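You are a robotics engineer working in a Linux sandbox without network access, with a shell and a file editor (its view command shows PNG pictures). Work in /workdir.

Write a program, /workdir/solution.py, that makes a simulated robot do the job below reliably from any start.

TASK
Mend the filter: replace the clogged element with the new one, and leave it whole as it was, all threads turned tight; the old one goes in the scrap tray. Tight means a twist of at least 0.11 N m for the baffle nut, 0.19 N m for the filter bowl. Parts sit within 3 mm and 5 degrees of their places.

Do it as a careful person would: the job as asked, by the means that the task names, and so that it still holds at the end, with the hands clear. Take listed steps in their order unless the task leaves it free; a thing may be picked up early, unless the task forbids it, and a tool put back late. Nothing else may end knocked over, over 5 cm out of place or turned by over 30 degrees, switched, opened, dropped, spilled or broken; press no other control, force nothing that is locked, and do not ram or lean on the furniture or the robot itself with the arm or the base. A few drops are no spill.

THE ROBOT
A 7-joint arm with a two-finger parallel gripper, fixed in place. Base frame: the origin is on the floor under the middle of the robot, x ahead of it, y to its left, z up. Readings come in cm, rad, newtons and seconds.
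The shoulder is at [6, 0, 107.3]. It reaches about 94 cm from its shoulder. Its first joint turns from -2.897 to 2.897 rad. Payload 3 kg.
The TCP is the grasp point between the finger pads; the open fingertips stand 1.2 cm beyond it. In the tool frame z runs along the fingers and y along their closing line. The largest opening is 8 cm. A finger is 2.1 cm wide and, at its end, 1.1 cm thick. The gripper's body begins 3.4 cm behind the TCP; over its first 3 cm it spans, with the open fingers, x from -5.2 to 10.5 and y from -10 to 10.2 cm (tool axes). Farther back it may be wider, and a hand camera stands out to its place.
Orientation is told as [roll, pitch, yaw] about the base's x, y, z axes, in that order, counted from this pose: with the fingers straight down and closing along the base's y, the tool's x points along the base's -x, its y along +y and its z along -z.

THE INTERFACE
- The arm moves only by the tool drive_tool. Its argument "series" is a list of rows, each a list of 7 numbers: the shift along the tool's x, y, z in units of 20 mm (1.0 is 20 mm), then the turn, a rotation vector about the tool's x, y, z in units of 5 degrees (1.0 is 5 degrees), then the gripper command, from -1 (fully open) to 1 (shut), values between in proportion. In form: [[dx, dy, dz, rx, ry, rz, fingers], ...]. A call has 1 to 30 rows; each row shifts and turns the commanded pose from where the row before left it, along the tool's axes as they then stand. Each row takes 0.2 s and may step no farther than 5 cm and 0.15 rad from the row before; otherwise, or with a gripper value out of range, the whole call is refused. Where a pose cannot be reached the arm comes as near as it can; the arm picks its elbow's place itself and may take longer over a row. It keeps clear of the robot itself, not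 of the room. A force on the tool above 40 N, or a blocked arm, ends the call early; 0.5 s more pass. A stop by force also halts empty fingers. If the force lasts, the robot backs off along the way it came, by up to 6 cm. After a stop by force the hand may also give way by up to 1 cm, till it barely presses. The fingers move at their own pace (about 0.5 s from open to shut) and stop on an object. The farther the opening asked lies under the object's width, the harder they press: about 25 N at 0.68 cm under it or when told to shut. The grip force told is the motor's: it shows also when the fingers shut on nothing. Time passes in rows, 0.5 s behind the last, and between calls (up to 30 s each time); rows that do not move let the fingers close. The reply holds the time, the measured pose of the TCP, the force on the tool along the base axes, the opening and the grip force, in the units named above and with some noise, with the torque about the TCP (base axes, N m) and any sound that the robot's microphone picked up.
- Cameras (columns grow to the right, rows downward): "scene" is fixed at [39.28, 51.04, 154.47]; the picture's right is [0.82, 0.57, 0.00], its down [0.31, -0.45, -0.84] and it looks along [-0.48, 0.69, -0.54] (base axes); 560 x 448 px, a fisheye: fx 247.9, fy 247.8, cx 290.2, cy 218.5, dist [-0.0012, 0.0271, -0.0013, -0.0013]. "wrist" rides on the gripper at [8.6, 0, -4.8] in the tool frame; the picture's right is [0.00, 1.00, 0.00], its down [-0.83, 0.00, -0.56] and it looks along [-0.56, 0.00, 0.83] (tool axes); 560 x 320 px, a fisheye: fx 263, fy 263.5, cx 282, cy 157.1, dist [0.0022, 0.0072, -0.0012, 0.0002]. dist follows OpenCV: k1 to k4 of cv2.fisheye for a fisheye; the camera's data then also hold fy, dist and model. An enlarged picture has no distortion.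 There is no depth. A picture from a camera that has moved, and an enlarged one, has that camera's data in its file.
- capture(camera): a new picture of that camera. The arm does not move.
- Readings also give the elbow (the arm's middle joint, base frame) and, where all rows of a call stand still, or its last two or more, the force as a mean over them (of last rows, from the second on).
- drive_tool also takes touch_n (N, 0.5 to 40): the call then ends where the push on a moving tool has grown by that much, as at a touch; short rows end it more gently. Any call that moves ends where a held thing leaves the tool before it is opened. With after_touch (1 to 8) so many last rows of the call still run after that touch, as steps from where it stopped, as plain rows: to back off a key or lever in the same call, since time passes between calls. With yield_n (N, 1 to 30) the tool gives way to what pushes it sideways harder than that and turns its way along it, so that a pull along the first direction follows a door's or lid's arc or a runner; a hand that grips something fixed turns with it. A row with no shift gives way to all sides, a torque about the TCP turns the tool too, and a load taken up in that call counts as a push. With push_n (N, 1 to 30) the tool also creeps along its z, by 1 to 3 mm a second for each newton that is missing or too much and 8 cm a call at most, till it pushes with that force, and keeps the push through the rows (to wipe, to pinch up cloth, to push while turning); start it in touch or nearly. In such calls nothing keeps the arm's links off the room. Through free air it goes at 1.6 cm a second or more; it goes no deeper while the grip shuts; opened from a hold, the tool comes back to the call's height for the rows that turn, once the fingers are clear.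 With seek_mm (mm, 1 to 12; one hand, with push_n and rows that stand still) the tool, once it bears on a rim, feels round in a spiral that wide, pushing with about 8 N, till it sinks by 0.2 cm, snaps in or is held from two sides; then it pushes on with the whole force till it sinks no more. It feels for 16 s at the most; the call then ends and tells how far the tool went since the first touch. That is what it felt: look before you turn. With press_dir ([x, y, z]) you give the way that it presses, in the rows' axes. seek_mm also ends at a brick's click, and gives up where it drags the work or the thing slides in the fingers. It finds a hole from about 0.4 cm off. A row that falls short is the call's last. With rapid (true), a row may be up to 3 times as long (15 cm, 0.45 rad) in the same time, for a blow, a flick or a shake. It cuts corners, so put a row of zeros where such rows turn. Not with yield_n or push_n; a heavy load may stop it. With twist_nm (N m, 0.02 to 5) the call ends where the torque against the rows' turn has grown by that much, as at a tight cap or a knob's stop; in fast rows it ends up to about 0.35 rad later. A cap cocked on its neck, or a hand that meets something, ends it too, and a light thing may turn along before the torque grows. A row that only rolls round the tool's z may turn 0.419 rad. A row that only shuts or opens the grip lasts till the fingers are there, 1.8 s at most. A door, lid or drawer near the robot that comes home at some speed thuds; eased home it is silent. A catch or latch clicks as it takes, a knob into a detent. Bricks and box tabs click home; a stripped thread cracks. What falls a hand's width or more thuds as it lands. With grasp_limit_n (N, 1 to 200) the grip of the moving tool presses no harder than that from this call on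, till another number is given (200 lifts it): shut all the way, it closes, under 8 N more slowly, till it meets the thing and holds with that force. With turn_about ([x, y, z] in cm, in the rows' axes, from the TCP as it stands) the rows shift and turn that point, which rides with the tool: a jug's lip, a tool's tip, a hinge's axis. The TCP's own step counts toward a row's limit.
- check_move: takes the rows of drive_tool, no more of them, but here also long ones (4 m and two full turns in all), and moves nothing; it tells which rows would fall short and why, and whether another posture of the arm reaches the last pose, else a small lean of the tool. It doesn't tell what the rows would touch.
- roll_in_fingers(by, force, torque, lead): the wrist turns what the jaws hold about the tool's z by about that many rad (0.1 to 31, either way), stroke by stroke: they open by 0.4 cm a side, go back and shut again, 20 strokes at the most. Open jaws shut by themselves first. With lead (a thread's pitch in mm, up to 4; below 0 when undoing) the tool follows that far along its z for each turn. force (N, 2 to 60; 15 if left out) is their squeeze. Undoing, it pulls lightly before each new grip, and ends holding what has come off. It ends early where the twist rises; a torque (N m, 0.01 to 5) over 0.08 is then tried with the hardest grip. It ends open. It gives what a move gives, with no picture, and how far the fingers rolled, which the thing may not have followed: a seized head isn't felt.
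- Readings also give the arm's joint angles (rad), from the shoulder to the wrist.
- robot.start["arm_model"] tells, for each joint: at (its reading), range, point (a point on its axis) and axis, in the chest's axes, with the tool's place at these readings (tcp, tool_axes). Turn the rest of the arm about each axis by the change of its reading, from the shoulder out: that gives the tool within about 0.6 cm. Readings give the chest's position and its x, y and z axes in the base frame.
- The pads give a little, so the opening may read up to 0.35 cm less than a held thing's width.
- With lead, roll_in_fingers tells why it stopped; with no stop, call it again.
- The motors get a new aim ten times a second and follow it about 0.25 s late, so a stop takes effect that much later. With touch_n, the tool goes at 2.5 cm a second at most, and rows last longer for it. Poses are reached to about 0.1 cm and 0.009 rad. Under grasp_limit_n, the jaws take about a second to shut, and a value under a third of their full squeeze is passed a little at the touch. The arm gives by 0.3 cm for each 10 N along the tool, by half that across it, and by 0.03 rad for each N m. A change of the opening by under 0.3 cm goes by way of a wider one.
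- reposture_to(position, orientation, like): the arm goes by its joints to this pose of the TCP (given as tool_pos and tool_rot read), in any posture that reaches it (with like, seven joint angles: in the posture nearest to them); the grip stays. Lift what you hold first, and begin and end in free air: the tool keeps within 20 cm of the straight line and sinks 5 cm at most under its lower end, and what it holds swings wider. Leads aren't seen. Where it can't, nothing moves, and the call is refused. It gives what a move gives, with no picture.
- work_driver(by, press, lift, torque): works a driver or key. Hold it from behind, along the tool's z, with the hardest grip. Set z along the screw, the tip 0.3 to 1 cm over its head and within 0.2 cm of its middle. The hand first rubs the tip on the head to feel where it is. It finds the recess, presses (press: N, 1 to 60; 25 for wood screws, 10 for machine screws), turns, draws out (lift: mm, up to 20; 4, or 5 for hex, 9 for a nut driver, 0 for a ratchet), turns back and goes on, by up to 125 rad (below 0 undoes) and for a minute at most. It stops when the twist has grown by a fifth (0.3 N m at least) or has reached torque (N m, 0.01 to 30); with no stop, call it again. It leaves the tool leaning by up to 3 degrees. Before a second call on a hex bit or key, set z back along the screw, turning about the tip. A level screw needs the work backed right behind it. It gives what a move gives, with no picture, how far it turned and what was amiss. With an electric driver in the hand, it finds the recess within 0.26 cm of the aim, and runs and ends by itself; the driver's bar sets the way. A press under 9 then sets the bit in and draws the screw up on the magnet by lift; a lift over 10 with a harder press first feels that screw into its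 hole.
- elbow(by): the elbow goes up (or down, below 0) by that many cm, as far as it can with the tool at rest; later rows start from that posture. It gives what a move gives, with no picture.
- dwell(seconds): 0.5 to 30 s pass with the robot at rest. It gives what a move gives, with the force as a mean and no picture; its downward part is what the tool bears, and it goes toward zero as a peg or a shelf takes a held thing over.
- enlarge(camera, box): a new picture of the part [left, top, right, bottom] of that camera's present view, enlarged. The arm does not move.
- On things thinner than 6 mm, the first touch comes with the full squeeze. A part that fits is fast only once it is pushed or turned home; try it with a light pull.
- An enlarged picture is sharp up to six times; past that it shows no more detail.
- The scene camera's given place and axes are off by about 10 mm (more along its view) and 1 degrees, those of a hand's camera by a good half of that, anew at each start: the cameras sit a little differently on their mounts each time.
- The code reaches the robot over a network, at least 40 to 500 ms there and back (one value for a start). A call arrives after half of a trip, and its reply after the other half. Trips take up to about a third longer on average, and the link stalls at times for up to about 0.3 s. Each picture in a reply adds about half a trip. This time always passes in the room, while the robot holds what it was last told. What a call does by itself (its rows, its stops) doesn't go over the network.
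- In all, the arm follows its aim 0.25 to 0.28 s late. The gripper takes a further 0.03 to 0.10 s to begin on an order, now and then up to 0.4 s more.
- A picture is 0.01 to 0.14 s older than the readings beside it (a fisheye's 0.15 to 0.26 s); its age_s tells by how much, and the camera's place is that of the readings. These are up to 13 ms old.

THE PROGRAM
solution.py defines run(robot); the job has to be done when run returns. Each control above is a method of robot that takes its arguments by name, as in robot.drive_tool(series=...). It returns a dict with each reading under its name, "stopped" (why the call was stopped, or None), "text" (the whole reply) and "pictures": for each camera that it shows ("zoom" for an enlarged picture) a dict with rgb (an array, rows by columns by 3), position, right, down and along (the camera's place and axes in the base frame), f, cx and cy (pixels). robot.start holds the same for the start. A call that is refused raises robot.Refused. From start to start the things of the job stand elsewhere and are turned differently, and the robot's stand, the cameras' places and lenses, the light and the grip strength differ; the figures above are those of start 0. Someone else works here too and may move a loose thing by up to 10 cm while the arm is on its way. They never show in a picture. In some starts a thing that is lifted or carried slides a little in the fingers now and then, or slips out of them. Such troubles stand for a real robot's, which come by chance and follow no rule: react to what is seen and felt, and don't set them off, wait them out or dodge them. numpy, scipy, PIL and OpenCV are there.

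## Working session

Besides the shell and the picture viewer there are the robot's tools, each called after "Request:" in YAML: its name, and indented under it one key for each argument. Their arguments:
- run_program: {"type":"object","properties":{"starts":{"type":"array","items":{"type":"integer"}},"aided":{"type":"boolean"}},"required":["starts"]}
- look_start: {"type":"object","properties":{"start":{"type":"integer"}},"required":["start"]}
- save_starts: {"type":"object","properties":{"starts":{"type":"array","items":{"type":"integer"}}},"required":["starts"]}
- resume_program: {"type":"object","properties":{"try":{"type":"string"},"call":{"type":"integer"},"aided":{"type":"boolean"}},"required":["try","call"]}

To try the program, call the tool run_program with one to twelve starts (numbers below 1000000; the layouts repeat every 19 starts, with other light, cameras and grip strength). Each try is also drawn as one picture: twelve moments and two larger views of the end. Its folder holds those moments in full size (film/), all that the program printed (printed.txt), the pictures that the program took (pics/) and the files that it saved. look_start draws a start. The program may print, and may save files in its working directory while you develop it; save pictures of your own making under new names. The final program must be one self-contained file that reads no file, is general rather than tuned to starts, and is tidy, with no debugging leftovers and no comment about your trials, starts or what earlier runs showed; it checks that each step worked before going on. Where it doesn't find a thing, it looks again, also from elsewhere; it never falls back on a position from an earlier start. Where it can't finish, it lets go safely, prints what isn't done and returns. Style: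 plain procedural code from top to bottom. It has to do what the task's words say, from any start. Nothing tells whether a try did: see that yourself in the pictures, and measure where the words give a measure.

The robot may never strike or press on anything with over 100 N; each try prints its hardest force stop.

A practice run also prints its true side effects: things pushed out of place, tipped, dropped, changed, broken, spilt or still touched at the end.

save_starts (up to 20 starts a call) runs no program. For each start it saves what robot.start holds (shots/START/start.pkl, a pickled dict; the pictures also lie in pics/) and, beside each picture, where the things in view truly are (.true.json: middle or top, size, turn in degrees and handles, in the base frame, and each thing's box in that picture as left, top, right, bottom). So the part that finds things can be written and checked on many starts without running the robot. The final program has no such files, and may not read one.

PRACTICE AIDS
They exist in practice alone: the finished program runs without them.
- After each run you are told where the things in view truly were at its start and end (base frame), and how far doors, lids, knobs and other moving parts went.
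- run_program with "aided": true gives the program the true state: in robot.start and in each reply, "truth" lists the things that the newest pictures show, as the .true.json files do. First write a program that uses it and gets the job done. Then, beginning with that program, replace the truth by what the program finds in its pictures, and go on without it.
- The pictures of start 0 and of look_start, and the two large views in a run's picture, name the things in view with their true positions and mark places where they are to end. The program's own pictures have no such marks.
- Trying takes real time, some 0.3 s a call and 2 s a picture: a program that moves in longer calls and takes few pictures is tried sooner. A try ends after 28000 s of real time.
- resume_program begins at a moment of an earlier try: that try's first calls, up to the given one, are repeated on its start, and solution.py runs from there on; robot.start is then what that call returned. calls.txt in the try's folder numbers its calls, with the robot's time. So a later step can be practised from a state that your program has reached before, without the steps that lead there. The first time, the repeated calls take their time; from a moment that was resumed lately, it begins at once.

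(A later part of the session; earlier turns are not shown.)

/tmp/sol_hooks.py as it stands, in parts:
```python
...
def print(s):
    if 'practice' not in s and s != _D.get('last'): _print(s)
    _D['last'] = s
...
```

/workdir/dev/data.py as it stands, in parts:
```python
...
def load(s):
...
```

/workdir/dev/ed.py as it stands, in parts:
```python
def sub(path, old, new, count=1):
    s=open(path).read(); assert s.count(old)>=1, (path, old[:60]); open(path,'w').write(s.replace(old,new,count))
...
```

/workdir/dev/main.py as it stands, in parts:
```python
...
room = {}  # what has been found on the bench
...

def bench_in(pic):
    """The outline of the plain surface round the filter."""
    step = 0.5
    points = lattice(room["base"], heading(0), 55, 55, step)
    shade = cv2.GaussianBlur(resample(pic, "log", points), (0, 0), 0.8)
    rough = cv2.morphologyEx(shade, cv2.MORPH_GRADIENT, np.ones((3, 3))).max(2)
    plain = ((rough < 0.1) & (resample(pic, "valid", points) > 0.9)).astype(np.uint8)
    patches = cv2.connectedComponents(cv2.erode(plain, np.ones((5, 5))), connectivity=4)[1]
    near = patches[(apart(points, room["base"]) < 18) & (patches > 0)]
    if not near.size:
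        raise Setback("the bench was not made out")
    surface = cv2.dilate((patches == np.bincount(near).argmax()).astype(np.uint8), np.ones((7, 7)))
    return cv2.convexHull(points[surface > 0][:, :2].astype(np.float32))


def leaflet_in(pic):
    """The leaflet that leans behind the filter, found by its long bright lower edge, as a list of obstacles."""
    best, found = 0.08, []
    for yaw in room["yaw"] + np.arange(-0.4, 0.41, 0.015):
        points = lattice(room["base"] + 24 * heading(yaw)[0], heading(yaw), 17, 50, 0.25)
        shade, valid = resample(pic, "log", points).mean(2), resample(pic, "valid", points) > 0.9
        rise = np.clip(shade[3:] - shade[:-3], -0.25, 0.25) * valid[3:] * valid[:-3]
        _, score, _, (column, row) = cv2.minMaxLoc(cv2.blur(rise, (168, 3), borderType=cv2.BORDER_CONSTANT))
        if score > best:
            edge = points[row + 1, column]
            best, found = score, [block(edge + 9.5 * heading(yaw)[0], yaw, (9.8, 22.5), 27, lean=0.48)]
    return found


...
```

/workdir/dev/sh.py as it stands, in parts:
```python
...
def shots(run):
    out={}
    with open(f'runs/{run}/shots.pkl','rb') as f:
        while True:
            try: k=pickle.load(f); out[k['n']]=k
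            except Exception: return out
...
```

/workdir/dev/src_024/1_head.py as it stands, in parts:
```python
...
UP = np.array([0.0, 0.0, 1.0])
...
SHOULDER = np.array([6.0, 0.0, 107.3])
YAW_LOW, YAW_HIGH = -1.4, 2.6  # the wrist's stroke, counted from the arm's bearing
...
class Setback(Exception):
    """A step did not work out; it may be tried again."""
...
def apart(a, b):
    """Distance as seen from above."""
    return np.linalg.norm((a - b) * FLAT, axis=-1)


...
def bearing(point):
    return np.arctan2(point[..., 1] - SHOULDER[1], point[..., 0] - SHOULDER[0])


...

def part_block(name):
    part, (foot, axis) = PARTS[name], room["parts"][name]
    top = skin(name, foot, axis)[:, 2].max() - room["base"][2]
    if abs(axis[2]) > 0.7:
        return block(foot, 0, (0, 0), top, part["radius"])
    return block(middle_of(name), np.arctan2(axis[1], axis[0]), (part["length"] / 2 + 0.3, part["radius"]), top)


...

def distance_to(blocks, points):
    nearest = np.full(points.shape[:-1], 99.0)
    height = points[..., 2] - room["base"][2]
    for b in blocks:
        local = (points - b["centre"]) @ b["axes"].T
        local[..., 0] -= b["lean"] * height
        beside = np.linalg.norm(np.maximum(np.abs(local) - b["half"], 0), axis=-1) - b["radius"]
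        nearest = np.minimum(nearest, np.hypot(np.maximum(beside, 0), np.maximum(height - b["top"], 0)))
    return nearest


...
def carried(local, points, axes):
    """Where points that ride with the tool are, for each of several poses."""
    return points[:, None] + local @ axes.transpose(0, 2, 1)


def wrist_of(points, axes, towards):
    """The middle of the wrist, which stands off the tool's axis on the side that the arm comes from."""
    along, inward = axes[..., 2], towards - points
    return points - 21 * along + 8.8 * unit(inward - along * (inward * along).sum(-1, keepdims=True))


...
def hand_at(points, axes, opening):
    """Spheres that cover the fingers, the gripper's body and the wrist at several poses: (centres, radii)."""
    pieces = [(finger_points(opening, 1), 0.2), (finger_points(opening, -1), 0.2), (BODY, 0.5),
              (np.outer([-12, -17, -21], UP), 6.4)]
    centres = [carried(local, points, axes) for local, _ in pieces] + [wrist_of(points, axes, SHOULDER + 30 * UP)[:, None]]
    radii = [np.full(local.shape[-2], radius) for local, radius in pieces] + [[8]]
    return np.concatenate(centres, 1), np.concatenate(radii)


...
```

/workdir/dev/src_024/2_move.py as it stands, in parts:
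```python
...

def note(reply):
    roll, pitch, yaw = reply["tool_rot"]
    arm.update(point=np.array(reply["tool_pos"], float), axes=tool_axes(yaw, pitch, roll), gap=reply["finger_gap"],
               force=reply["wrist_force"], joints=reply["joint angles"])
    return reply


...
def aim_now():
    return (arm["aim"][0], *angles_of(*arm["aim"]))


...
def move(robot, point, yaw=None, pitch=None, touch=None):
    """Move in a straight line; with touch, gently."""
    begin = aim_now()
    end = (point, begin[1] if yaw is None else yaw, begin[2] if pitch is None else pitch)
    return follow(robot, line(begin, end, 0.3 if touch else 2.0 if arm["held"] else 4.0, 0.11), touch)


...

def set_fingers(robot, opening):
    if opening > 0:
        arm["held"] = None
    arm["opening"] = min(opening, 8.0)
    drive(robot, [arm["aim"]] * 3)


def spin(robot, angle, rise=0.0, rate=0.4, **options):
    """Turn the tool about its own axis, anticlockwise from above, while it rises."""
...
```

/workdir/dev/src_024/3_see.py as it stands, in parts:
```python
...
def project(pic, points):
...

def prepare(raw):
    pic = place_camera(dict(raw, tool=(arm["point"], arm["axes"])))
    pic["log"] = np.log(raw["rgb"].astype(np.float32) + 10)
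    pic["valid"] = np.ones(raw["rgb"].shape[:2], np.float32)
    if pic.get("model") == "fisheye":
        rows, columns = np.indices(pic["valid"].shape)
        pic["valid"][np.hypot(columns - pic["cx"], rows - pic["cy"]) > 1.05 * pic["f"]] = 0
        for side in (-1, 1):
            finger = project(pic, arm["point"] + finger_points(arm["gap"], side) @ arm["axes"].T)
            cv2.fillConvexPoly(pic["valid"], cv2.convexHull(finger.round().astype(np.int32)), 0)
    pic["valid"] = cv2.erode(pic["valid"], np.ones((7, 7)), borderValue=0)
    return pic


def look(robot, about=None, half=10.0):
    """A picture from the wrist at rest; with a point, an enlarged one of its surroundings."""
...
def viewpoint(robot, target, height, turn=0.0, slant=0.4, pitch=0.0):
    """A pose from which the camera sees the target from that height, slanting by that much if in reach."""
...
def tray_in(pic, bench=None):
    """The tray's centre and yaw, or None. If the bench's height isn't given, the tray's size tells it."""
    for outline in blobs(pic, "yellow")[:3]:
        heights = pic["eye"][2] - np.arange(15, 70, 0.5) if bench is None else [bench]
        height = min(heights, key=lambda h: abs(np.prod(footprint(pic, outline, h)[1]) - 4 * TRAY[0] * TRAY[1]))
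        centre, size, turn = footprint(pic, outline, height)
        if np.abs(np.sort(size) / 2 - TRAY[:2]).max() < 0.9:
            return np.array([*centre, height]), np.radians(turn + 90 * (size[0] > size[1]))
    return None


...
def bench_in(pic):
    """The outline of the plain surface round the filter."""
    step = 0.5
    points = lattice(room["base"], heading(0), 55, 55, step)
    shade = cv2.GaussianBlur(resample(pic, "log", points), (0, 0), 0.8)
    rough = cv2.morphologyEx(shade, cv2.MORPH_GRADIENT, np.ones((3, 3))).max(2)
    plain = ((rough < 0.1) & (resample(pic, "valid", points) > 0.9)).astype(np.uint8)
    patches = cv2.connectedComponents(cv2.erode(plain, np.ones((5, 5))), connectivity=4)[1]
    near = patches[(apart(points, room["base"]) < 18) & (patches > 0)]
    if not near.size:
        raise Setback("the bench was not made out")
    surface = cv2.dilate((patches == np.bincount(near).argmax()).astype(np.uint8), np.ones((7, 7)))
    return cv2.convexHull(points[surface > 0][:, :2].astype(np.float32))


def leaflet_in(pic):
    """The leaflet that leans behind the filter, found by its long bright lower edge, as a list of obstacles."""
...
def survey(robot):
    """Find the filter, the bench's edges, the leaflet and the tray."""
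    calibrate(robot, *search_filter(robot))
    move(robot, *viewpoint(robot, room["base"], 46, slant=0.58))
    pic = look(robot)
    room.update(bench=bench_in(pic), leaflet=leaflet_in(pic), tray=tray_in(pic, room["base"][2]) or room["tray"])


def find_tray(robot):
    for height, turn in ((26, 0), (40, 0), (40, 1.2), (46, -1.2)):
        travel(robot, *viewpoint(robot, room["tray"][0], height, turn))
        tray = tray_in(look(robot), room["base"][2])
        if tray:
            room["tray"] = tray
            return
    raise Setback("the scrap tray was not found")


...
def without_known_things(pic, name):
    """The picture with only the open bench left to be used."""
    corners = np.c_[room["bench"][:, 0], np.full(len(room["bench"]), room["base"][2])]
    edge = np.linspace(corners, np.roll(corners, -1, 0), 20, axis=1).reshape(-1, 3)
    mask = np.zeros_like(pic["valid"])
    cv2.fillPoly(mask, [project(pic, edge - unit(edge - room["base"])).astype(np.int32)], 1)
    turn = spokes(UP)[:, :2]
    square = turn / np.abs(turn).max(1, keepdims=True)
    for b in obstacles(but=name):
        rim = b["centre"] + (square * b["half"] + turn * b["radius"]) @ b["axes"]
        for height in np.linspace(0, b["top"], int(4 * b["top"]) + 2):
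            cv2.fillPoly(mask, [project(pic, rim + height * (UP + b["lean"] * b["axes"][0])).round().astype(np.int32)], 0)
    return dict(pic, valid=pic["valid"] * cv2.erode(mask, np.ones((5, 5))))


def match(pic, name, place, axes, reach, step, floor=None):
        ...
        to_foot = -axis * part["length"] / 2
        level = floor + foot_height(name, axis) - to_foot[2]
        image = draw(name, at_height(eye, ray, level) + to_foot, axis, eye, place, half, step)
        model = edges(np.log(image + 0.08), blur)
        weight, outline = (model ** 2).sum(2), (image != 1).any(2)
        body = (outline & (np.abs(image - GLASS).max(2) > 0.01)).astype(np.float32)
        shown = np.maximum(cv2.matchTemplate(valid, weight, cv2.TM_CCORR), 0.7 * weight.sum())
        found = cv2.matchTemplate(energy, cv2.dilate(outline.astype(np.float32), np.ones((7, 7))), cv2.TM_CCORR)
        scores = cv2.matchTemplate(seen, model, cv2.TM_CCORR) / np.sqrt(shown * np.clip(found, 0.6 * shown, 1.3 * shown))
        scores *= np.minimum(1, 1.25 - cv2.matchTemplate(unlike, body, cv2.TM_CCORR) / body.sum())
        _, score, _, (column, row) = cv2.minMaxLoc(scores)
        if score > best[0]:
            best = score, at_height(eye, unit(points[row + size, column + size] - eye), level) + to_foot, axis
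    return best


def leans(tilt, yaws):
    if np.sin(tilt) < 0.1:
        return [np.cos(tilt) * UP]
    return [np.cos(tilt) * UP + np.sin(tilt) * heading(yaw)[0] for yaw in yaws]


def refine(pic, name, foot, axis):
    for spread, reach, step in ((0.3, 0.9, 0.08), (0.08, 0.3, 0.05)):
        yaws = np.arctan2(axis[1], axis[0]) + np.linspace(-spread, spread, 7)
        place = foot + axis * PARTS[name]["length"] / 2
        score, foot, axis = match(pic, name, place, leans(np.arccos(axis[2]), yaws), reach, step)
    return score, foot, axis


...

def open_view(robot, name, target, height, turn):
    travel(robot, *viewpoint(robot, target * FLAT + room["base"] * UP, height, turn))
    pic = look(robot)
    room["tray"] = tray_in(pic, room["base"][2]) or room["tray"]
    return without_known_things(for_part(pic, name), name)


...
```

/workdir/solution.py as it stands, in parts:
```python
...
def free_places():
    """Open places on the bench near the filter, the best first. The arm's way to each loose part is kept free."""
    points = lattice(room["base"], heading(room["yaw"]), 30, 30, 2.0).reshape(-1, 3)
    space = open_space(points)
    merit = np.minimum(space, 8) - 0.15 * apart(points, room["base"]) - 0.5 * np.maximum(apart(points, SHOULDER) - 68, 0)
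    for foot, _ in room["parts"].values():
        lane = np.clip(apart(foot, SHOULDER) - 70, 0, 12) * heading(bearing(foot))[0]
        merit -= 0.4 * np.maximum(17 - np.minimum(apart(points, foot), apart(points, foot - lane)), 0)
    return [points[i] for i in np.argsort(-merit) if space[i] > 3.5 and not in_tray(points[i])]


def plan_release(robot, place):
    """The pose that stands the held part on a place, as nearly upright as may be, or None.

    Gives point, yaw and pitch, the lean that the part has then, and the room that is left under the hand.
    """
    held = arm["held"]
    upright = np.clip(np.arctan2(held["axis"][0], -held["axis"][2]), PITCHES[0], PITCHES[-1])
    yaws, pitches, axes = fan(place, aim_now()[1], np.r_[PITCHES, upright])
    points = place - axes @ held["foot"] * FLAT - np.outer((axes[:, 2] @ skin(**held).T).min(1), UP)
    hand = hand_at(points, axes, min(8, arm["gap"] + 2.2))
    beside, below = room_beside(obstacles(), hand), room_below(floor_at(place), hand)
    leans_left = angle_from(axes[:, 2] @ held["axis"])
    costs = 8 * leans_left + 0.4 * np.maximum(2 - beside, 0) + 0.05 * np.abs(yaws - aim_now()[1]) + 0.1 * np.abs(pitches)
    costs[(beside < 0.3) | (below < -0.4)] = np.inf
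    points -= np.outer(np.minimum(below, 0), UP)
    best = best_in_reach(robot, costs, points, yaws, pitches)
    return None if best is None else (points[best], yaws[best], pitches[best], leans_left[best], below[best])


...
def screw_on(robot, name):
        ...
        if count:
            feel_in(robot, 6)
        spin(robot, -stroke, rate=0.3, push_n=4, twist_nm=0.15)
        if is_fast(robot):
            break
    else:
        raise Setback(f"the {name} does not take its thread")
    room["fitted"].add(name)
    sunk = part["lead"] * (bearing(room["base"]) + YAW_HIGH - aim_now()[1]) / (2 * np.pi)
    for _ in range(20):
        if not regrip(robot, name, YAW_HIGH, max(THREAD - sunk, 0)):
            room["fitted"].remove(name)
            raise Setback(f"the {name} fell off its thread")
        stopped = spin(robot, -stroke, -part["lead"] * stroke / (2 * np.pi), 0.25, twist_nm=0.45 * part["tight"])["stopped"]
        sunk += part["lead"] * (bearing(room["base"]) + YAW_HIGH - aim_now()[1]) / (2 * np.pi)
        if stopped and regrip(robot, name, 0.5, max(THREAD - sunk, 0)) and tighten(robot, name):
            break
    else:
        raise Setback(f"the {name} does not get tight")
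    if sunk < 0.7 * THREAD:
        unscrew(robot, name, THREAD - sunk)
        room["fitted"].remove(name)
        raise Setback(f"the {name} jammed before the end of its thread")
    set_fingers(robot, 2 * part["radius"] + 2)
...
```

View /workdir/runs/025_start77/film.png

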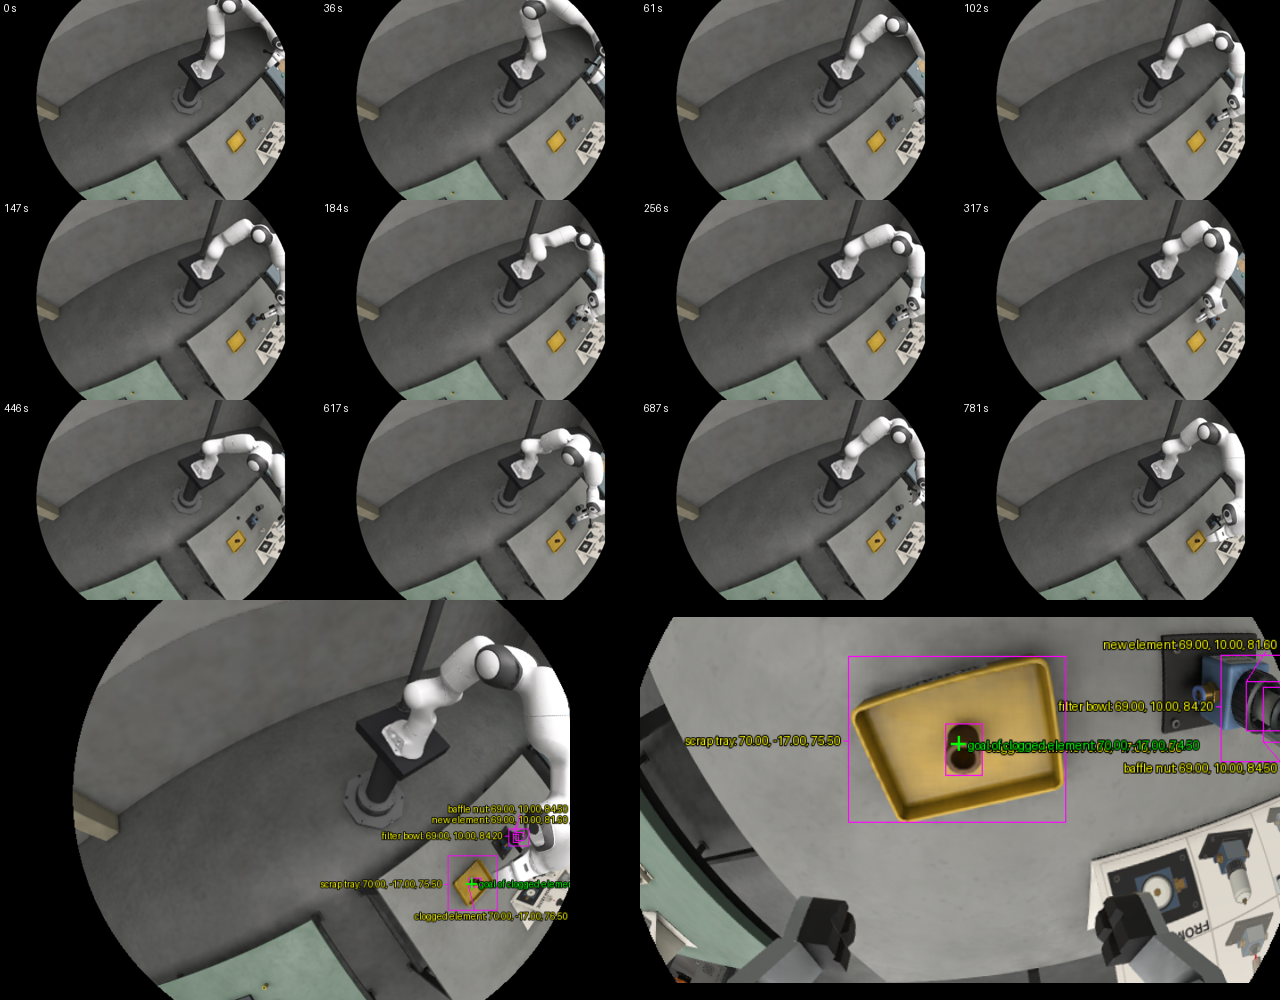

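```bash
cd /workdir; cat dev/src/[1-4]_*.py > /tmp/all.py; awk 'length>120{print FILENAME": "FNR": "length}' dev/src/*.py; python3 - <<'E'
import ast,collections,re
src=open('/tmp/all.py').read(); t=ast.parse(src)
loads=collections.Counter(n.id for n in ast.walk(t) if isinstance(n,ast.Name) and isinstance(n.ctx,ast.Load))
for n in t.body:
    names=[]
    if isinstance(n,(ast.FunctionDef,ast.ClassDef)): names=[n.name]
    elif isinstance(n,ast.Assign): names=[m.id for x in n.targets for m in ast.walk(x) if isinstance(m,ast.Name)]
    elif isinstance(n,(ast.Import,ast.ImportFrom)): names=[a.asname or a.name for a in n.names]
    for x in names:
        if not loads[x]: print('unused global',x)
for f in t.body:
    if isinstance(f,ast.FunctionDef):
        st={n.id for n in ast.walk(f) if isinstance(n,ast.Name) and isinstance(n.ctx,ast.Store)}|{a.arg for a in f.args.args}
        ld={n.id for n in ast.walk(f) if isinstance(n,ast.Name) and isinstance(n.ctx,ast.Load)}
        if st-ld-{'_'}: print(f.name,'unused',st-ld-{'_'})
        if not ast.get_docstring(f) and len(f.body)>3: print('  no doc',f.name,len(f.body))
E
python3 - <<'E'
import pickle,glob,collections
C=collections.Counter()
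for d in glob.glob('/workdir/runs/02[0145]_start*')+glob.glob('/workdir/runs/016_start*'):
    f=open(d+'/shots.pkl','rb');c=collections.Counter()
    while True:
        try: s=pickle.load(f)
        except Exception: break
        if s['by'] not in('search_filter','calibrate'): break
        c[s['by']]+=1
    C[(c['search_filter'],c['calibrate'])]+=1
print(C)
E
```

```text
dev/src/1_head.py: 247: 123
dev/src/3_see.py: 305: 122
dev/src/3_see.py: 332: 121
dev/src/4_job.py: 150: 121
dev/src/4_job.py: 169: 121
dev/src/4_job.py: 388: 124
unused global run
  no doc part_block 4
  no doc distance_to 4
  no doc prepare 6
  no doc open_view 4
  no doc run 9
Counter({(3, 6): 60})
```

```bash
cd /workdir; grep -h -A0 "= room" runs/0{16,20,21,22,24,25}_start*/log.txt | awk '{print ($0 ~ /leaflet \[\]/) ? "none" : "found"}' | sort | uniq -c; python3 - <<'E'
import pickle,glob,sys,numpy as np,cv2,importlib.util
src=open('/tmp/all.py').read().replace("    return found\n","    room['_s']=best\n    return found\n")
G={}; exec(src,G)
out=[]
for d in sorted(glob.glob('/workdir/runs/02[015]_start*')):
    f=open(d+'/shots.pkl','rb')
    while True:
        s=pickle.load(f)
        if s['by']=='survey': break
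    G['room'].clear(); G['room'].update(s['room']); G['arm'].update(mount=s['mount'],grey=s['grey'],gap=s['gap'],point=s['pic']['tool'][0],axes=s['pic']['tool'][1])
    pic=G['prepare'](s['pic']); G['leaflet_in'](pic); b=G['bench_in'](pic)
    out.append((round(G['room']['_s'],2),int(cv2.contourArea(b))))
print(sorted(o[0] for o in out)); print(sorted(o[1] for o in out))
E
```

```text
    143 found
[0.17, 0.22, 0.22, 0.22, 0.22, 0.23, 0.23, 0.23, 0.23, 0.23, 0.24, 0.24, 0.24, 0.24, 0.24, 0.24, 0.24, 0.24, 0.24, 0.24, 0.24, 0.24, 0.24, 0.24, 0.24, 0.24, 0.24, 0.24, 0.24, 0.24, 0.24, 0.24, 0.24, 0.25, 0.25, 0.25]
[6527, 6663, 6912, 7103, 7214, 7243, 7288, 7292, 7317, 7328, 7337, 7341, 7345, 7361, 7418, 7433, 7437, 7452, 7460, 7461, 7479, 7483, 7484, 7493, 7495, 7496, 7497, 7504, 7518, 7536, 7574, 7616, 7631, 7690, 7785, 8465]
```

```bash
cd /workdir; python3 - <<'E'
import pickle,glob,numpy as np
for p in sorted(glob.glob('shots/*/start.pkl'),key=lambda p:int(p.split('/')[1])):
    s=pickle.load(open(p,'rb')); m=s['arm_model']
    if p.split('/')[1]=='0': print(m)
    print(p.split('/')[1], s['chest position'], np.round(s['chest axes'][0],3), s['tool_pos'], np.round(s['tool_rot'],2))
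E
```

```text
{'at': [1.00932, -0.47456, 0.59394, 2.25741, 0.2693, 1.29661, 1.47498], 'range': [[-2.86234, 2.86234], [-1.72788, 1.72788], [-2.86234, 2.86234], [0.10472, 3.03687], [-2.86234, 2.86234], [-0.57596, 3.12414], [-3.64774, 2.07694]], 'point': [[6.0, 0.0, 0.0], [6.0, 0.0, 0.0], [-1.69, -12.22, 28.11], [-2.36, -4.62, 31.23], [-0.82, 34.53, 28.49], [-0.82, 34.53, 28.49], [0.01, 43.29, 17.78]], 'axis': [[0.0, 0.0, 1.0], [-0.8465, 0.5325, 0.0], [-0.2433, -0.3868, 0.8895], [-0.9665, 0.02, -0.2557], [0.0915, 0.9583, -0.2709], [-0.9955, 0.0952, 0.0004], [-0.0004, -0.0001, -1.0]], 'slides': [False, False, False, False, False, False, False], 'tcp': [0.01, 43.29, 7.78], 'tool_axes': [[-1.0, -0.0005, 0.0004], [-0.0005, 1.0, -0.0001], [-0.0004, -0.0001, -1.0]]}
0 [0.01, 0.0, 107.29] [1. 0. 0.] [-0.02, 43.28, 115.07] [0. 0. 0.]
1 [0.01, 0.01, 107.28] [1. 0. 0.] [54.29, -5.01, 113.7] [0. 0. 0.]
2 [0.01, 0.0, 107.3] [1. 0. 0.] [17.01, 50.35, 114.54] [0. 0. 0.]
3 [0.01, 0.01, 107.29] [1. 0. 0.] [42.33, 23.72, 109.18] [0. 0. 0.]
4 [-0.0, -0.01, 107.29] [1. 0. 0.] [36.29, 32.4, 108.37] [0. 0. 0.]
5 [0.03, -0.0, 107.3] [1. 0. 0.] [41.5, 25.16, 109.35] [0. 0. 0.]
6 [0.02, 0.01, 107.3] [1. 0. 0.] [34.21, 34.41, 112.43] [0. 0. 0.]
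7 [-0.01, 0.0, 107.3] [1. 0. 0.] [3.36, 44.7, 115.66] [0. 0. 0.]
8 [-0.0, -0.01, 107.31] [1. 0. 0.] [-3.5, 48.39, 112.18] [0. 0. 0.]
9 [-0.0, -0.02, 107.31] [1. 0. 0.] [49.49, 26.09, 112.99] [0. 0. 0.]
10 [0.01, 0.01, 107.32] [1. 0. 0.] [-3.16, 46.67, 113.17] [0. 0. 0.]
11 [0.01, -0.01, 107.32] [1. 0. 0.] [27.47, 48.75, 115.25] [0. 0. 0.]
12 [0.01, -0.01, 107.28] [1. 0. 0.] [49.98, 3.53, 108.33] [0. 0. 0.]
13 [-0.0, 0.0, 107.3] [1. 0. 0.] [19.27, 33.71, 110.54] [0. 0. 0.]
14 [0.01, -0.0, 107.29] [1. 0. 0.] [35.13, 33.48, 110.79] [0. 0. 0.]
15 [0.01, -0.0, 107.31] [1. 0. 0.] [38.51, 29.51, 106.58] [0. 0. 0.]
16 [0.01, 0.0, 107.31] [1. 0. 0.] [12.54, 51.29, 107.89] [0. 0. 0.]
17 [-0.02, 0.0, 107.29] [1. 0. 0.] [2.45, 51.99, 114.74] [0. 0. 0.]
18 [0.02, 0.01, 107.3] [1. 0. 0.] [-2.97, 48.95, 112.03] [0. 0. 0.]
```

```bash
cd /workdir/dev; cat > /tmp/e.py <<'E'
from ed import *
sub(H,'''    centres = [carried(local, points, axes) for local, _ in pieces] + [wrist_of(points, axes, SHOULDER + 30 * UP)[:, None]]
''','''    wrist = wrist_of(points, axes, SHOULDER + 30 * UP)
    centres = [carried(local, points, axes) for local, _ in pieces] + [wrist[:, None]]
''')
sub(H,'''def part_block(name):
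''','''def part_block(name):
    """A loose part as an obstacle."""
''')
sub(H,'''def distance_to(blocks, points):
''','''def distance_to(blocks, points):
    """How far each point is from the nearest obstacle."""
''')
sub(M,'''def note(reply):
''','''def note(reply):
    """Keep a reply's readings."""
''')
sub(M,'''def set_fingers(robot, opening):
''','''def set_fingers(robot, opening):
    """Open the fingers that wide, which lets go of a held part, or shut them with 0."""
''')
sub(S,'''def prepare(raw):
''','''def prepare(raw):
    """Place a new picture and add two layers: its logarithm, and the pixels that lens and fingers leave free."""
''')
sub(S,'''            cv2.fillPoly(mask, [project(pic, rim + height * (UP + b["lean"] * b["axes"][0])).round().astype(np.int32)], 0)
''','''            section = project(pic, rim + height * (UP + b["lean"] * b["axes"][0]))
            cv2.fillPoly(mask, [section.round().astype(np.int32)], 0)
''')
sub(S,'''        scores = cv2.matchTemplate(seen, model, cv2.TM_CCORR) / np.sqrt(shown * np.clip(found, 0.6 * shown, 1.3 * shown))
''','''        scores = cv2.matchTemplate(seen, model, cv2.TM_CCORR) / (shown * np.sqrt(np.clip(found / shown, 0.6, 1.3)))
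''')
sub(S,'''def open_view(robot, name, target, height, turn):
''','''def open_view(robot, name, target, height, turn):
    """Go and look at a place on the bench. Gives a picture that is ready to be searched for the part."""
''')
sub(S,'''def refine(pic, name, foot, axis):
''','''def refine(pic, name, foot, axis):
    """Improve a rough fit of a part."""
''')
sub(S,'''def leans(tilt, yaws):
''','''def leans(tilt, yaws):
    """A part's possible axes at one tilt."""
''')
sub(S,'''def find_tray(robot):
''','''def find_tray(robot):
    """Bring the tray's place up to date."""
''')
sub(S,'''    """The outline of the plain surface round the filter."""''','''    """The outline of the plain surface round the filter, or None."""''')
sub(S,'''        raise Setback("the bench was not made out")
    surface''','''        return None
    surface''')
sub(S,'''    move(robot, *viewpoint(robot, room["base"], 46, slant=0.58))
    pic = look(robot)
    room.update(bench=bench_in(pic), leaflet=leaflet_in(pic), tray=tray_in(pic, room["base"][2]) or room["tray"])
''','''    for height, turn in ((46, 0), (48, 0.6), (48, -0.6), (50, 0)):
        move(robot, *viewpoint(robot, room["base"], height, turn, 0.58))
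        pic = look(robot)
        room.update(bench=bench_in(pic), leaflet=leaflet_in(pic), tray=tray_in(pic, room["base"][2]) or room["tray"])
        if room["bench"] is not None and room["leaflet"]:
            break
    if room["bench"] is None:
        raise Setback("the bench was not made out")
''')
sub(J,'''    merit = np.minimum(space, 8) - 0.15 * apart(points, room["base"]) - 0.5 * np.maximum(apart(points, SHOULDER) - 68, 0)
''','''    too_far = np.maximum(apart(points, SHOULDER) - 68, 0)
    merit = np.minimum(space, 8) - 0.15 * apart(points, room["base"]) - 0.5 * too_far
''')
sub(J,'''    costs = 8 * leans_left + 0.4 * np.maximum(2 - beside, 0) + 0.05 * np.abs(yaws - aim_now()[1]) + 0.1 * np.abs(pitches)
''','''    turns = np.abs(yaws - aim_now()[1])
    costs = 8 * leans_left + 0.4 * np.maximum(2 - beside, 0) + 0.05 * turns + 0.1 * np.abs(pitches)
''')
sub(J,'''        stopped = spin(robot, -stroke, -part["lead"] * stroke / (2 * np.pi), 0.25, twist_nm=0.45 * part["tight"])["stopped"]
        sunk += part["lead"] * (bearing(room["base"]) + YAW_HIGH - aim_now()[1]) / (2 * np.pi)
''','''        stopped = spin(robot, -stroke, -feed * stroke, 0.25, twist_nm=0.45 * part["tight"])["stopped"]
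        sunk += feed * (wound - aim_now()[1])
''')
sub(J,'''    sunk = part["lead"] * (bearing(room["base"]) + YAW_HIGH - aim_now()[1]) / (2 * np.pi)
''','''    feed, wound = part["lead"] / (2 * np.pi), bearing(room["base"]) + YAW_HIGH
    sunk = feed * (wound - aim_now()[1])
''')
E
PYTHONPATH=. python3 /tmp/e.py; for f in src/1_head.py src/2_move.py src/3_see.py; do python3 - "$f" <<'E'
import sys
p=sys.argv[1]; s=open(p).read().rstrip('\n')+'\n\n\n'; open(p,'w').write(s)
E
done; cd ..; bash dev/build.sh final; awk 'length>120{print FNR": "length}' solution.py; grep -n -B3 "^# -----" solution.py | head -60; wc solution.py; diff -r dev/src_024 dev/src | grep -c '^[<>]'; tail -c 200 solution.py | od -c | tail -3
```

```text
53-    """A part is nowhere to be seen or cannot be reached; more tries are of little use."""
54-
55-
56:# ---------------------------------------------------------------- geometry
--
132-    return foot + axis * PARTS[name]["length"] / 2
133-
134-
135:# ---------------------------------------------------------------- obstacles
--
260-    return (hand[0][..., 2] - floor - hand[1]).min(1)
261-
262-
263:# ---------------------------------------------------------------- moving
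--
419-        arm["aim"] = arm["point"], arm["axes"]
420-
421-
422:# ---------------------------------------------------------------- pictures
--
499-    raise Setback("no place to look from is in reach")
500-
501-
502:# ---------------------------------------------------------------- finding the bench and its fixed things
--
670-    raise Setback("the scrap tray was not found")
671-
672-
673:# ---------------------------------------------------------------- finding the loose parts
--
833-            locate(robot, name)
834-
835-
836:# ---------------------------------------------------------------- picking and placing
--
1029-    move(robot, arm["aim"][0] + 4 * UP)
1030-
1031-
1032:# ---------------------------------------------------------------- work on the filter
--
1237-    move(robot, grip_point(name, 6))
1238-
1239-
1240:# ---------------------------------------------------------------- the job
 1307  7777 61225 solution.py
47
0000260   T   h   e       f   i   l   t   e   r       i   s       m   e
0000300   n   d   e   d   .   "   )  \n
0000310
```

Request:
run_program:
  starts: [100,101,102,103,104,105,106,107,108,109,110,111]

```text
start 100: the program ran to its end; ended at 803 s after 536 calls; force stops 0; side effects: none; picture: runs/026_start100/film.png
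truly, at the start (base frame, cm): new element middle [35.7, 59.8, 76.0], turned -95.0 degrees; baffle nut middle [45.3, 66.5, 84.5], turned -45.0 degrees; filter bowl middle [45.3, 66.5, 84.2], turned -45.0 degrees; clogged element middle [45.3, 66.5, 81.6], turned -45.0 degrees; scrap tray top [65.1, 48.1, 74.5], turned -45.0 degrees
truly, at the end (base frame, cm): new element middle [45.3, 66.5, 81.6], turned -95.0 degrees; baffle nut middle [45.3, 66.5, 84.5], turned -169.0 degrees; filter bowl middle [45.3, 66.5, 84.2], turned 170.0 degrees; clogged element middle [65.2, 48.1, 76.5], turned -45.0 degrees; scrap tray top [65.1, 48.1, 74.5], turned -45.0 degrees; scrap tray middle [65.1, 48.1, 75.5], turned -45.0 degrees
The filter is mended.

start 101: the program ran to its end; ended at 1210 s after 629 calls; force stops 0; side effects: none; picture: runs/026_start101/film.png
truly, at the start (base frame, cm): new element middle [43.0, 70.0, 76.0], turned -25.0 degrees; baffle nut middle [52.3, 52.3, 84.5], turned -45.0 degrees; filter bowl middle [52.3, 52.3, 84.2], turned -45.0 degrees; clogged element middle [52.3, 52.3, 81.6], turned -45.0 degrees; scrap tray top [72.1, 33.9, 74.5], turned -45.0 degrees
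truly, at the end (base frame, cm): new element middle [52.3, 52.3, 81.6], turned -26.0 degrees; baffle nut middle [52.3, 52.3, 84.5], turned 74.0 degrees; filter bowl middle [52.3, 52.3, 84.2], turned -88.0 degrees; clogged element middle [72.1, 33.9, 76.5], turned -45.0 degrees; scrap tray top [72.1, 33.9, 74.5], turned -45.0 degrees; scrap tray middle [72.1, 33.9, 75.5], turned -45.0 degrees; leaflet middle [87.1, 72.2, 87.3], turned -50.0 degrees
filter bowl: the filter bowl slipped out of the fingers
filter bowl: the filter bowl slipped out of the fingers
The filter is mended.

start 102: the program ran to its end; ended at 975 s after 702 calls; force stops 0; side effects: none; picture: runs/026_start102/film.png
truly, at the start (base frame, cm): new element middle [26.3, 81.5, 76.0], turned -25.0 degrees; baffle nut middle [34.6, 55.9, 84.5], turned -45.0 degrees; filter bowl middle [34.6, 55.9, 84.2], turned -45.0 degrees; clogged element middle [34.6, 55.9, 81.6], turned -45.0 degrees; scrap tray top [54.4, 37.5, 74.5], turned -45.0 degrees
truly, at the end (base frame, cm): new element middle [34.6, 55.9, 81.6], turned 5.0 degrees; baffle nut middle [34.6, 55.9, 84.5], turned 78.0 degrees; filter bowl middle [34.6, 55.9, 84.2], turned 167.0 degrees; clogged element middle [54.7, 37.7, 76.5], turned 137.0 degrees; scrap tray top [54.4, 37.5, 74.5], turned -45.0 degrees; scrap tray middle [54.4, 37.5, 75.5], turned -45.0 degrees
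clogged element: the clogged element slipped out of the fingers
new element: the new element could not be grasped
The filter is mended.

start 103: the program ran to its end; ended at 802 s after 527 calls; force stops 0; side effects: none; picture: runs/026_start103/film.png
truly, at the start (base frame, cm): new element middle [28.0, 70.6, 76.0], turned 136.0 degrees; baffle nut middle [38.2, 59.4, 84.5], turned -45.0 degrees; filter bowl middle [38.2, 59.4, 84.2], turned -45.0 degrees; clogged element middle [38.2, 59.4, 81.6], turned -45.0 degrees; scrap tray top [58.0, 41.0, 74.5], turned -45.0 degrees; scrap tray middle [58.0, 41.0, 75.5], turned -45.0 degrees
truly, at the end (base frame, cm): new element middle [38.2, 59.4, 81.6], turned 135.0 degrees; baffle nut middle [38.2, 59.4, 84.5], turned 64.0 degrees; filter bowl middle [38.2, 59.4, 84.2], turned 166.0 degrees; clogged element middle [58.1, 41.0, 76.5], turned -45.0 degrees; scrap tray top [58.0, 41.0, 74.5], turned -45.0 degrees; scrap tray middle [58.0, 41.0, 75.5], turned -45.0 degrees; leaflet middle [60.6, 77.6, 87.3], turned -57.0 degrees
The filter is mended.

start 104: the program ran to its end; ended at 884 s after 520 calls; force stops 0; side effects: none; picture: runs/026_start104/film.png
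truly, at the start (base frame, cm): new element middle [32.8, 68.5, 76.0], turned 131.0 degrees; baffle nut middle [41.7, 55.9, 84.5], turned -45.0 degrees; filter bowl middle [41.7, 55.9, 84.2], turned -45.0 degrees; clogged element middle [41.7, 55.9, 81.6], turned -45.0 degrees; scrap tray top [61.5, 37.5, 74.5], turned -45.0 degrees
truly, at the end (base frame, cm): new element middle [41.7, 55.8, 81.6], turned 131.0 degrees; baffle nut middle [41.7, 55.9, 84.5], turned 65.0 degrees; filter bowl middle [41.7, 55.9, 84.2], turned 172.0 degrees; clogged element middle [61.5, 37.5, 76.5], turned -45.0 degrees; scrap tray top [61.5, 37.5, 74.5], turned -45.0 degrees; scrap tray middle [61.5, 37.5, 75.5], turned -45.0 degrees
The filter is mended.

start 105: the program ran to its end; ended at 735 s after 513 calls; force stops 0; side effects: none; picture: runs/026_start105/film.png
truly, at the start (base frame, cm): new element middle [19.7, 61.8, 76.0], turned 95.0 degrees; baffle nut middle [41.7, 62.9, 84.5], turned -45.0 degrees; filter bowl middle [41.7, 62.9, 84.2], turned -45.0 degrees; clogged element middle [41.7, 62.9, 81.6], turned -45.0 degrees; scrap tray top [61.5, 44.5, 74.5], turned -45.0 degrees
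truly, at the end (base frame, cm): new element middle [41.7, 63.0, 81.6], turned 94.0 degrees; baffle nut middle [41.7, 62.9, 84.5], turned -52.0 degrees; filter bowl middle [41.7, 62.9, 84.2], turned 167.0 degrees; clogged element middle [61.7, 44.5, 76.5], turned -45.0 degrees; scrap tray top [61.5, 44.5, 74.5], turned -45.0 degrees; scrap tray middle [61.5, 44.5, 75.5], turned -45.0 degrees; leaflet middle [68.4, 74.2, 87.3], turned -37.0 degrees
The filter is mended.

start 106: the program ran to its end; ended at 927 s after 529 calls; force stops 0; side effects: none; picture: runs/026_start106/film.png
truly, at the start (base frame, cm): new element middle [35.7, 47.8, 76.0], turned 178.0 degrees; baffle nut middle [45.2, 52.3, 84.5], turned -45.0 degrees; filter bowl middle [45.2, 52.3, 84.2], turned -45.0 degrees; clogged element middle [45.2, 52.3, 81.6], turned -45.0 degrees; scrap tray top [65.0, 34.0, 74.5], turned -45.0 degrees; scrap tray middle [65.0, 34.0, 75.5], turned -45.0 degrees
truly, at the end (base frame, cm): new element middle [45.2, 52.3, 81.6], turned 178.0 degrees; baffle nut middle [45.2, 52.3, 84.5], turned -49.0 degrees; filter bowl middle [45.2, 52.3, 84.2], turned 167.0 degrees; clogged element middle [65.1, 34.1, 76.5], turned -45.0 degrees; scrap tray top [65.0, 34.0, 74.5], turned -45.0 degrees; scrap tray middle [65.0, 34.0, 75.5], turned -45.0 degrees
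baffle nut: the baffle nut slipped out of the fingers
The filter is mended.

start 107: the program ran to its end; ended at 775 s after 513 calls; force stops 0; side effects: none; picture: runs/026_start107/film.png
truly, at the start (base frame, cm): new element middle [55.8, 61.2, 76.0], turned 10.0 degrees; baffle nut middle [48.8, 48.8, 84.5], turned -45.0 degrees; filter bowl middle [48.8, 48.8, 84.2], turned -45.0 degrees; clogged element middle [48.8, 48.8, 81.6], turned -45.0 degrees; scrap tray top [68.6, 30.4, 74.5], turned -45.0 degrees
truly, at the end (base frame, cm): new element middle [48.8, 48.7, 81.6], turned 9.0 degrees; baffle nut middle [48.8, 48.8, 84.5], turned -124.0 degrees; filter bowl middle [48.8, 48.8, 84.2], turned 142.0 degrees; clogged element middle [68.6, 30.4, 76.5], turned -45.0 degrees; scrap tray top [68.6, 30.4, 74.5], turned -45.0 degrees; scrap tray middle [68.6, 30.4, 75.5], turned -45.0 degrees; leaflet middle [77.3, 65.1, 87.3], turned -55.0 degrees
The filter is mended.

start 108: the program ran to its end; ended at 813 s after 500 calls; force stops 0; side effects: none; picture: runs/026_start108/film.png
truly, at the start (base frame, cm): new element middle [40.8, 58.9, 76.0], turned 87.0 degrees; baffle nut middle [41.7, 48.8, 84.5], turned -45.0 degrees; filter bowl middle [41.7, 48.8, 84.2], turned -45.0 degrees; clogged element middle [41.7, 48.8, 81.6], turned -45.0 degrees; scrap tray top [61.5, 30.4, 74.5], turned -45.0 degrees
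truly, at the end (base frame, cm): new element middle [41.7, 48.8, 81.6], turned 86.0 degrees; baffle nut middle [41.7, 48.8, 84.5], turned -125.0 degrees; filter bowl middle [41.7, 48.8, 84.2], turned 144.0 degrees; clogged element middle [61.7, 30.5, 76.5], turned -45.0 degrees; scrap tray top [61.5, 30.4, 74.5], turned -45.0 degrees; scrap tray middle [61.5, 30.4, 75.5], turned -45.0 degrees
The filter is mended.

start 109: the program ran to its end; ended at 725 s after 502 calls; force stops 0; side effects: none; picture: runs/026_start109/film.png
truly, at the start (base frame, cm): new element middle [30.1, 68.9, 76.0], turned -9.0 degrees; baffle nut middle [45.2, 52.3, 84.5], turned -45.0 degrees; filter bowl middle [45.2, 52.3, 84.2], turned -45.0 degrees; clogged element middle [45.2, 52.3, 81.6], turned -45.0 degrees; scrap tray top [65.0, 34.0, 74.5], turned -45.0 degrees
truly, at the end (base frame, cm): new element middle [45.2, 52.4, 81.6], turned -9.0 degrees; baffle nut middle [45.2, 52.3, 84.5], turned 88.0 degrees; filter bowl middle [45.2, 52.3, 84.2], turned 169.0 degrees; clogged element middle [65.1, 33.9, 76.5], turned -45.0 degrees; scrap tray top [65.0, 34.0, 74.5], turned -45.0 degrees; scrap tray middle [65.0, 34.0, 75.5], turned -45.0 degrees; leaflet middle [70.6, 60.8, 87.3], turned -36.0 degrees
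The filter is mended.

start 110: the program ran to its end; ended at 736 s after 510 calls; force stops 0; side effects: none; picture: runs/026_start110/film.png
truly, at the start (base frame, cm): new element middle [23.2, 72.7, 76.0], turned -103.0 degrees; baffle nut middle [34.6, 55.9, 84.5], turned -45.0 degrees; filter bowl middle [34.6, 55.9, 84.2], turned -45.0 degrees; clogged element middle [34.6, 55.9, 81.6], turned -45.0 degrees; scrap tray top [54.4, 37.5, 74.5], turned -45.0 degrees; scrap tray middle [54.4, 37.5, 75.5], turned -45.0 degrees
truly, at the end (base frame, cm): new element middle [34.6, 55.9, 81.6], turned -103.0 degrees; baffle nut middle [34.6, 55.9, 84.5], turned 73.0 degrees; filter bowl middle [34.6, 55.9, 84.2], turned 163.0 degrees; clogged element middle [54.4, 37.3, 76.5], turned -44.0 degrees; scrap tray top [54.4, 37.5, 74.5], turned -45.0 degrees; scrap tray middle [54.4, 37.5, 75.5], turned -45.0 degrees; leaflet middle [54.7, 75.0, 87.3], turned -59.0 degrees
The filter is mended.

start 111: the program ran to its end; ended at 571 s after 413 calls; force stops 0; side effects: none; picture: runs/026_start111/film.png
truly, at the start (base frame, cm): new element middle [35.8, 81.9, 76.0], turned -84.0 degrees; baffle nut middle [41.7, 62.9, 84.5], turned -45.0 degrees; filter bowl middle [41.7, 62.9, 84.2], turned -45.0 degrees; clogged element middle [41.7, 62.9, 81.6], turned -45.0 degrees; scrap tray top [61.5, 44.5, 74.5], turned -45.0 degrees
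truly, at the end (base frame, cm): new element middle [41.0, 87.4, 76.0], turned -86.0 degrees; baffle nut middle [30.4, 57.3, 74.9], turned -74.0 degrees; filter bowl middle [41.7, 45.9, 78.6], turned 22.0 degrees; clogged element middle [61.6, 44.4, 76.5], turned -45.0 degrees; scrap tray top [61.5, 44.5, 74.5], turned -45.0 degrees; scrap tray middle [61.5, 44.5, 75.5], turned -45.0 degrees; leaflet middle [74.9, 83.5, 87.3], turned -41.0 degrees
new element: the new element is out of the hand's reach
new element: the new element is out of the hand's reach
Not done: put the new element in; screw the baffle nut tight; screw the bowl tight
```

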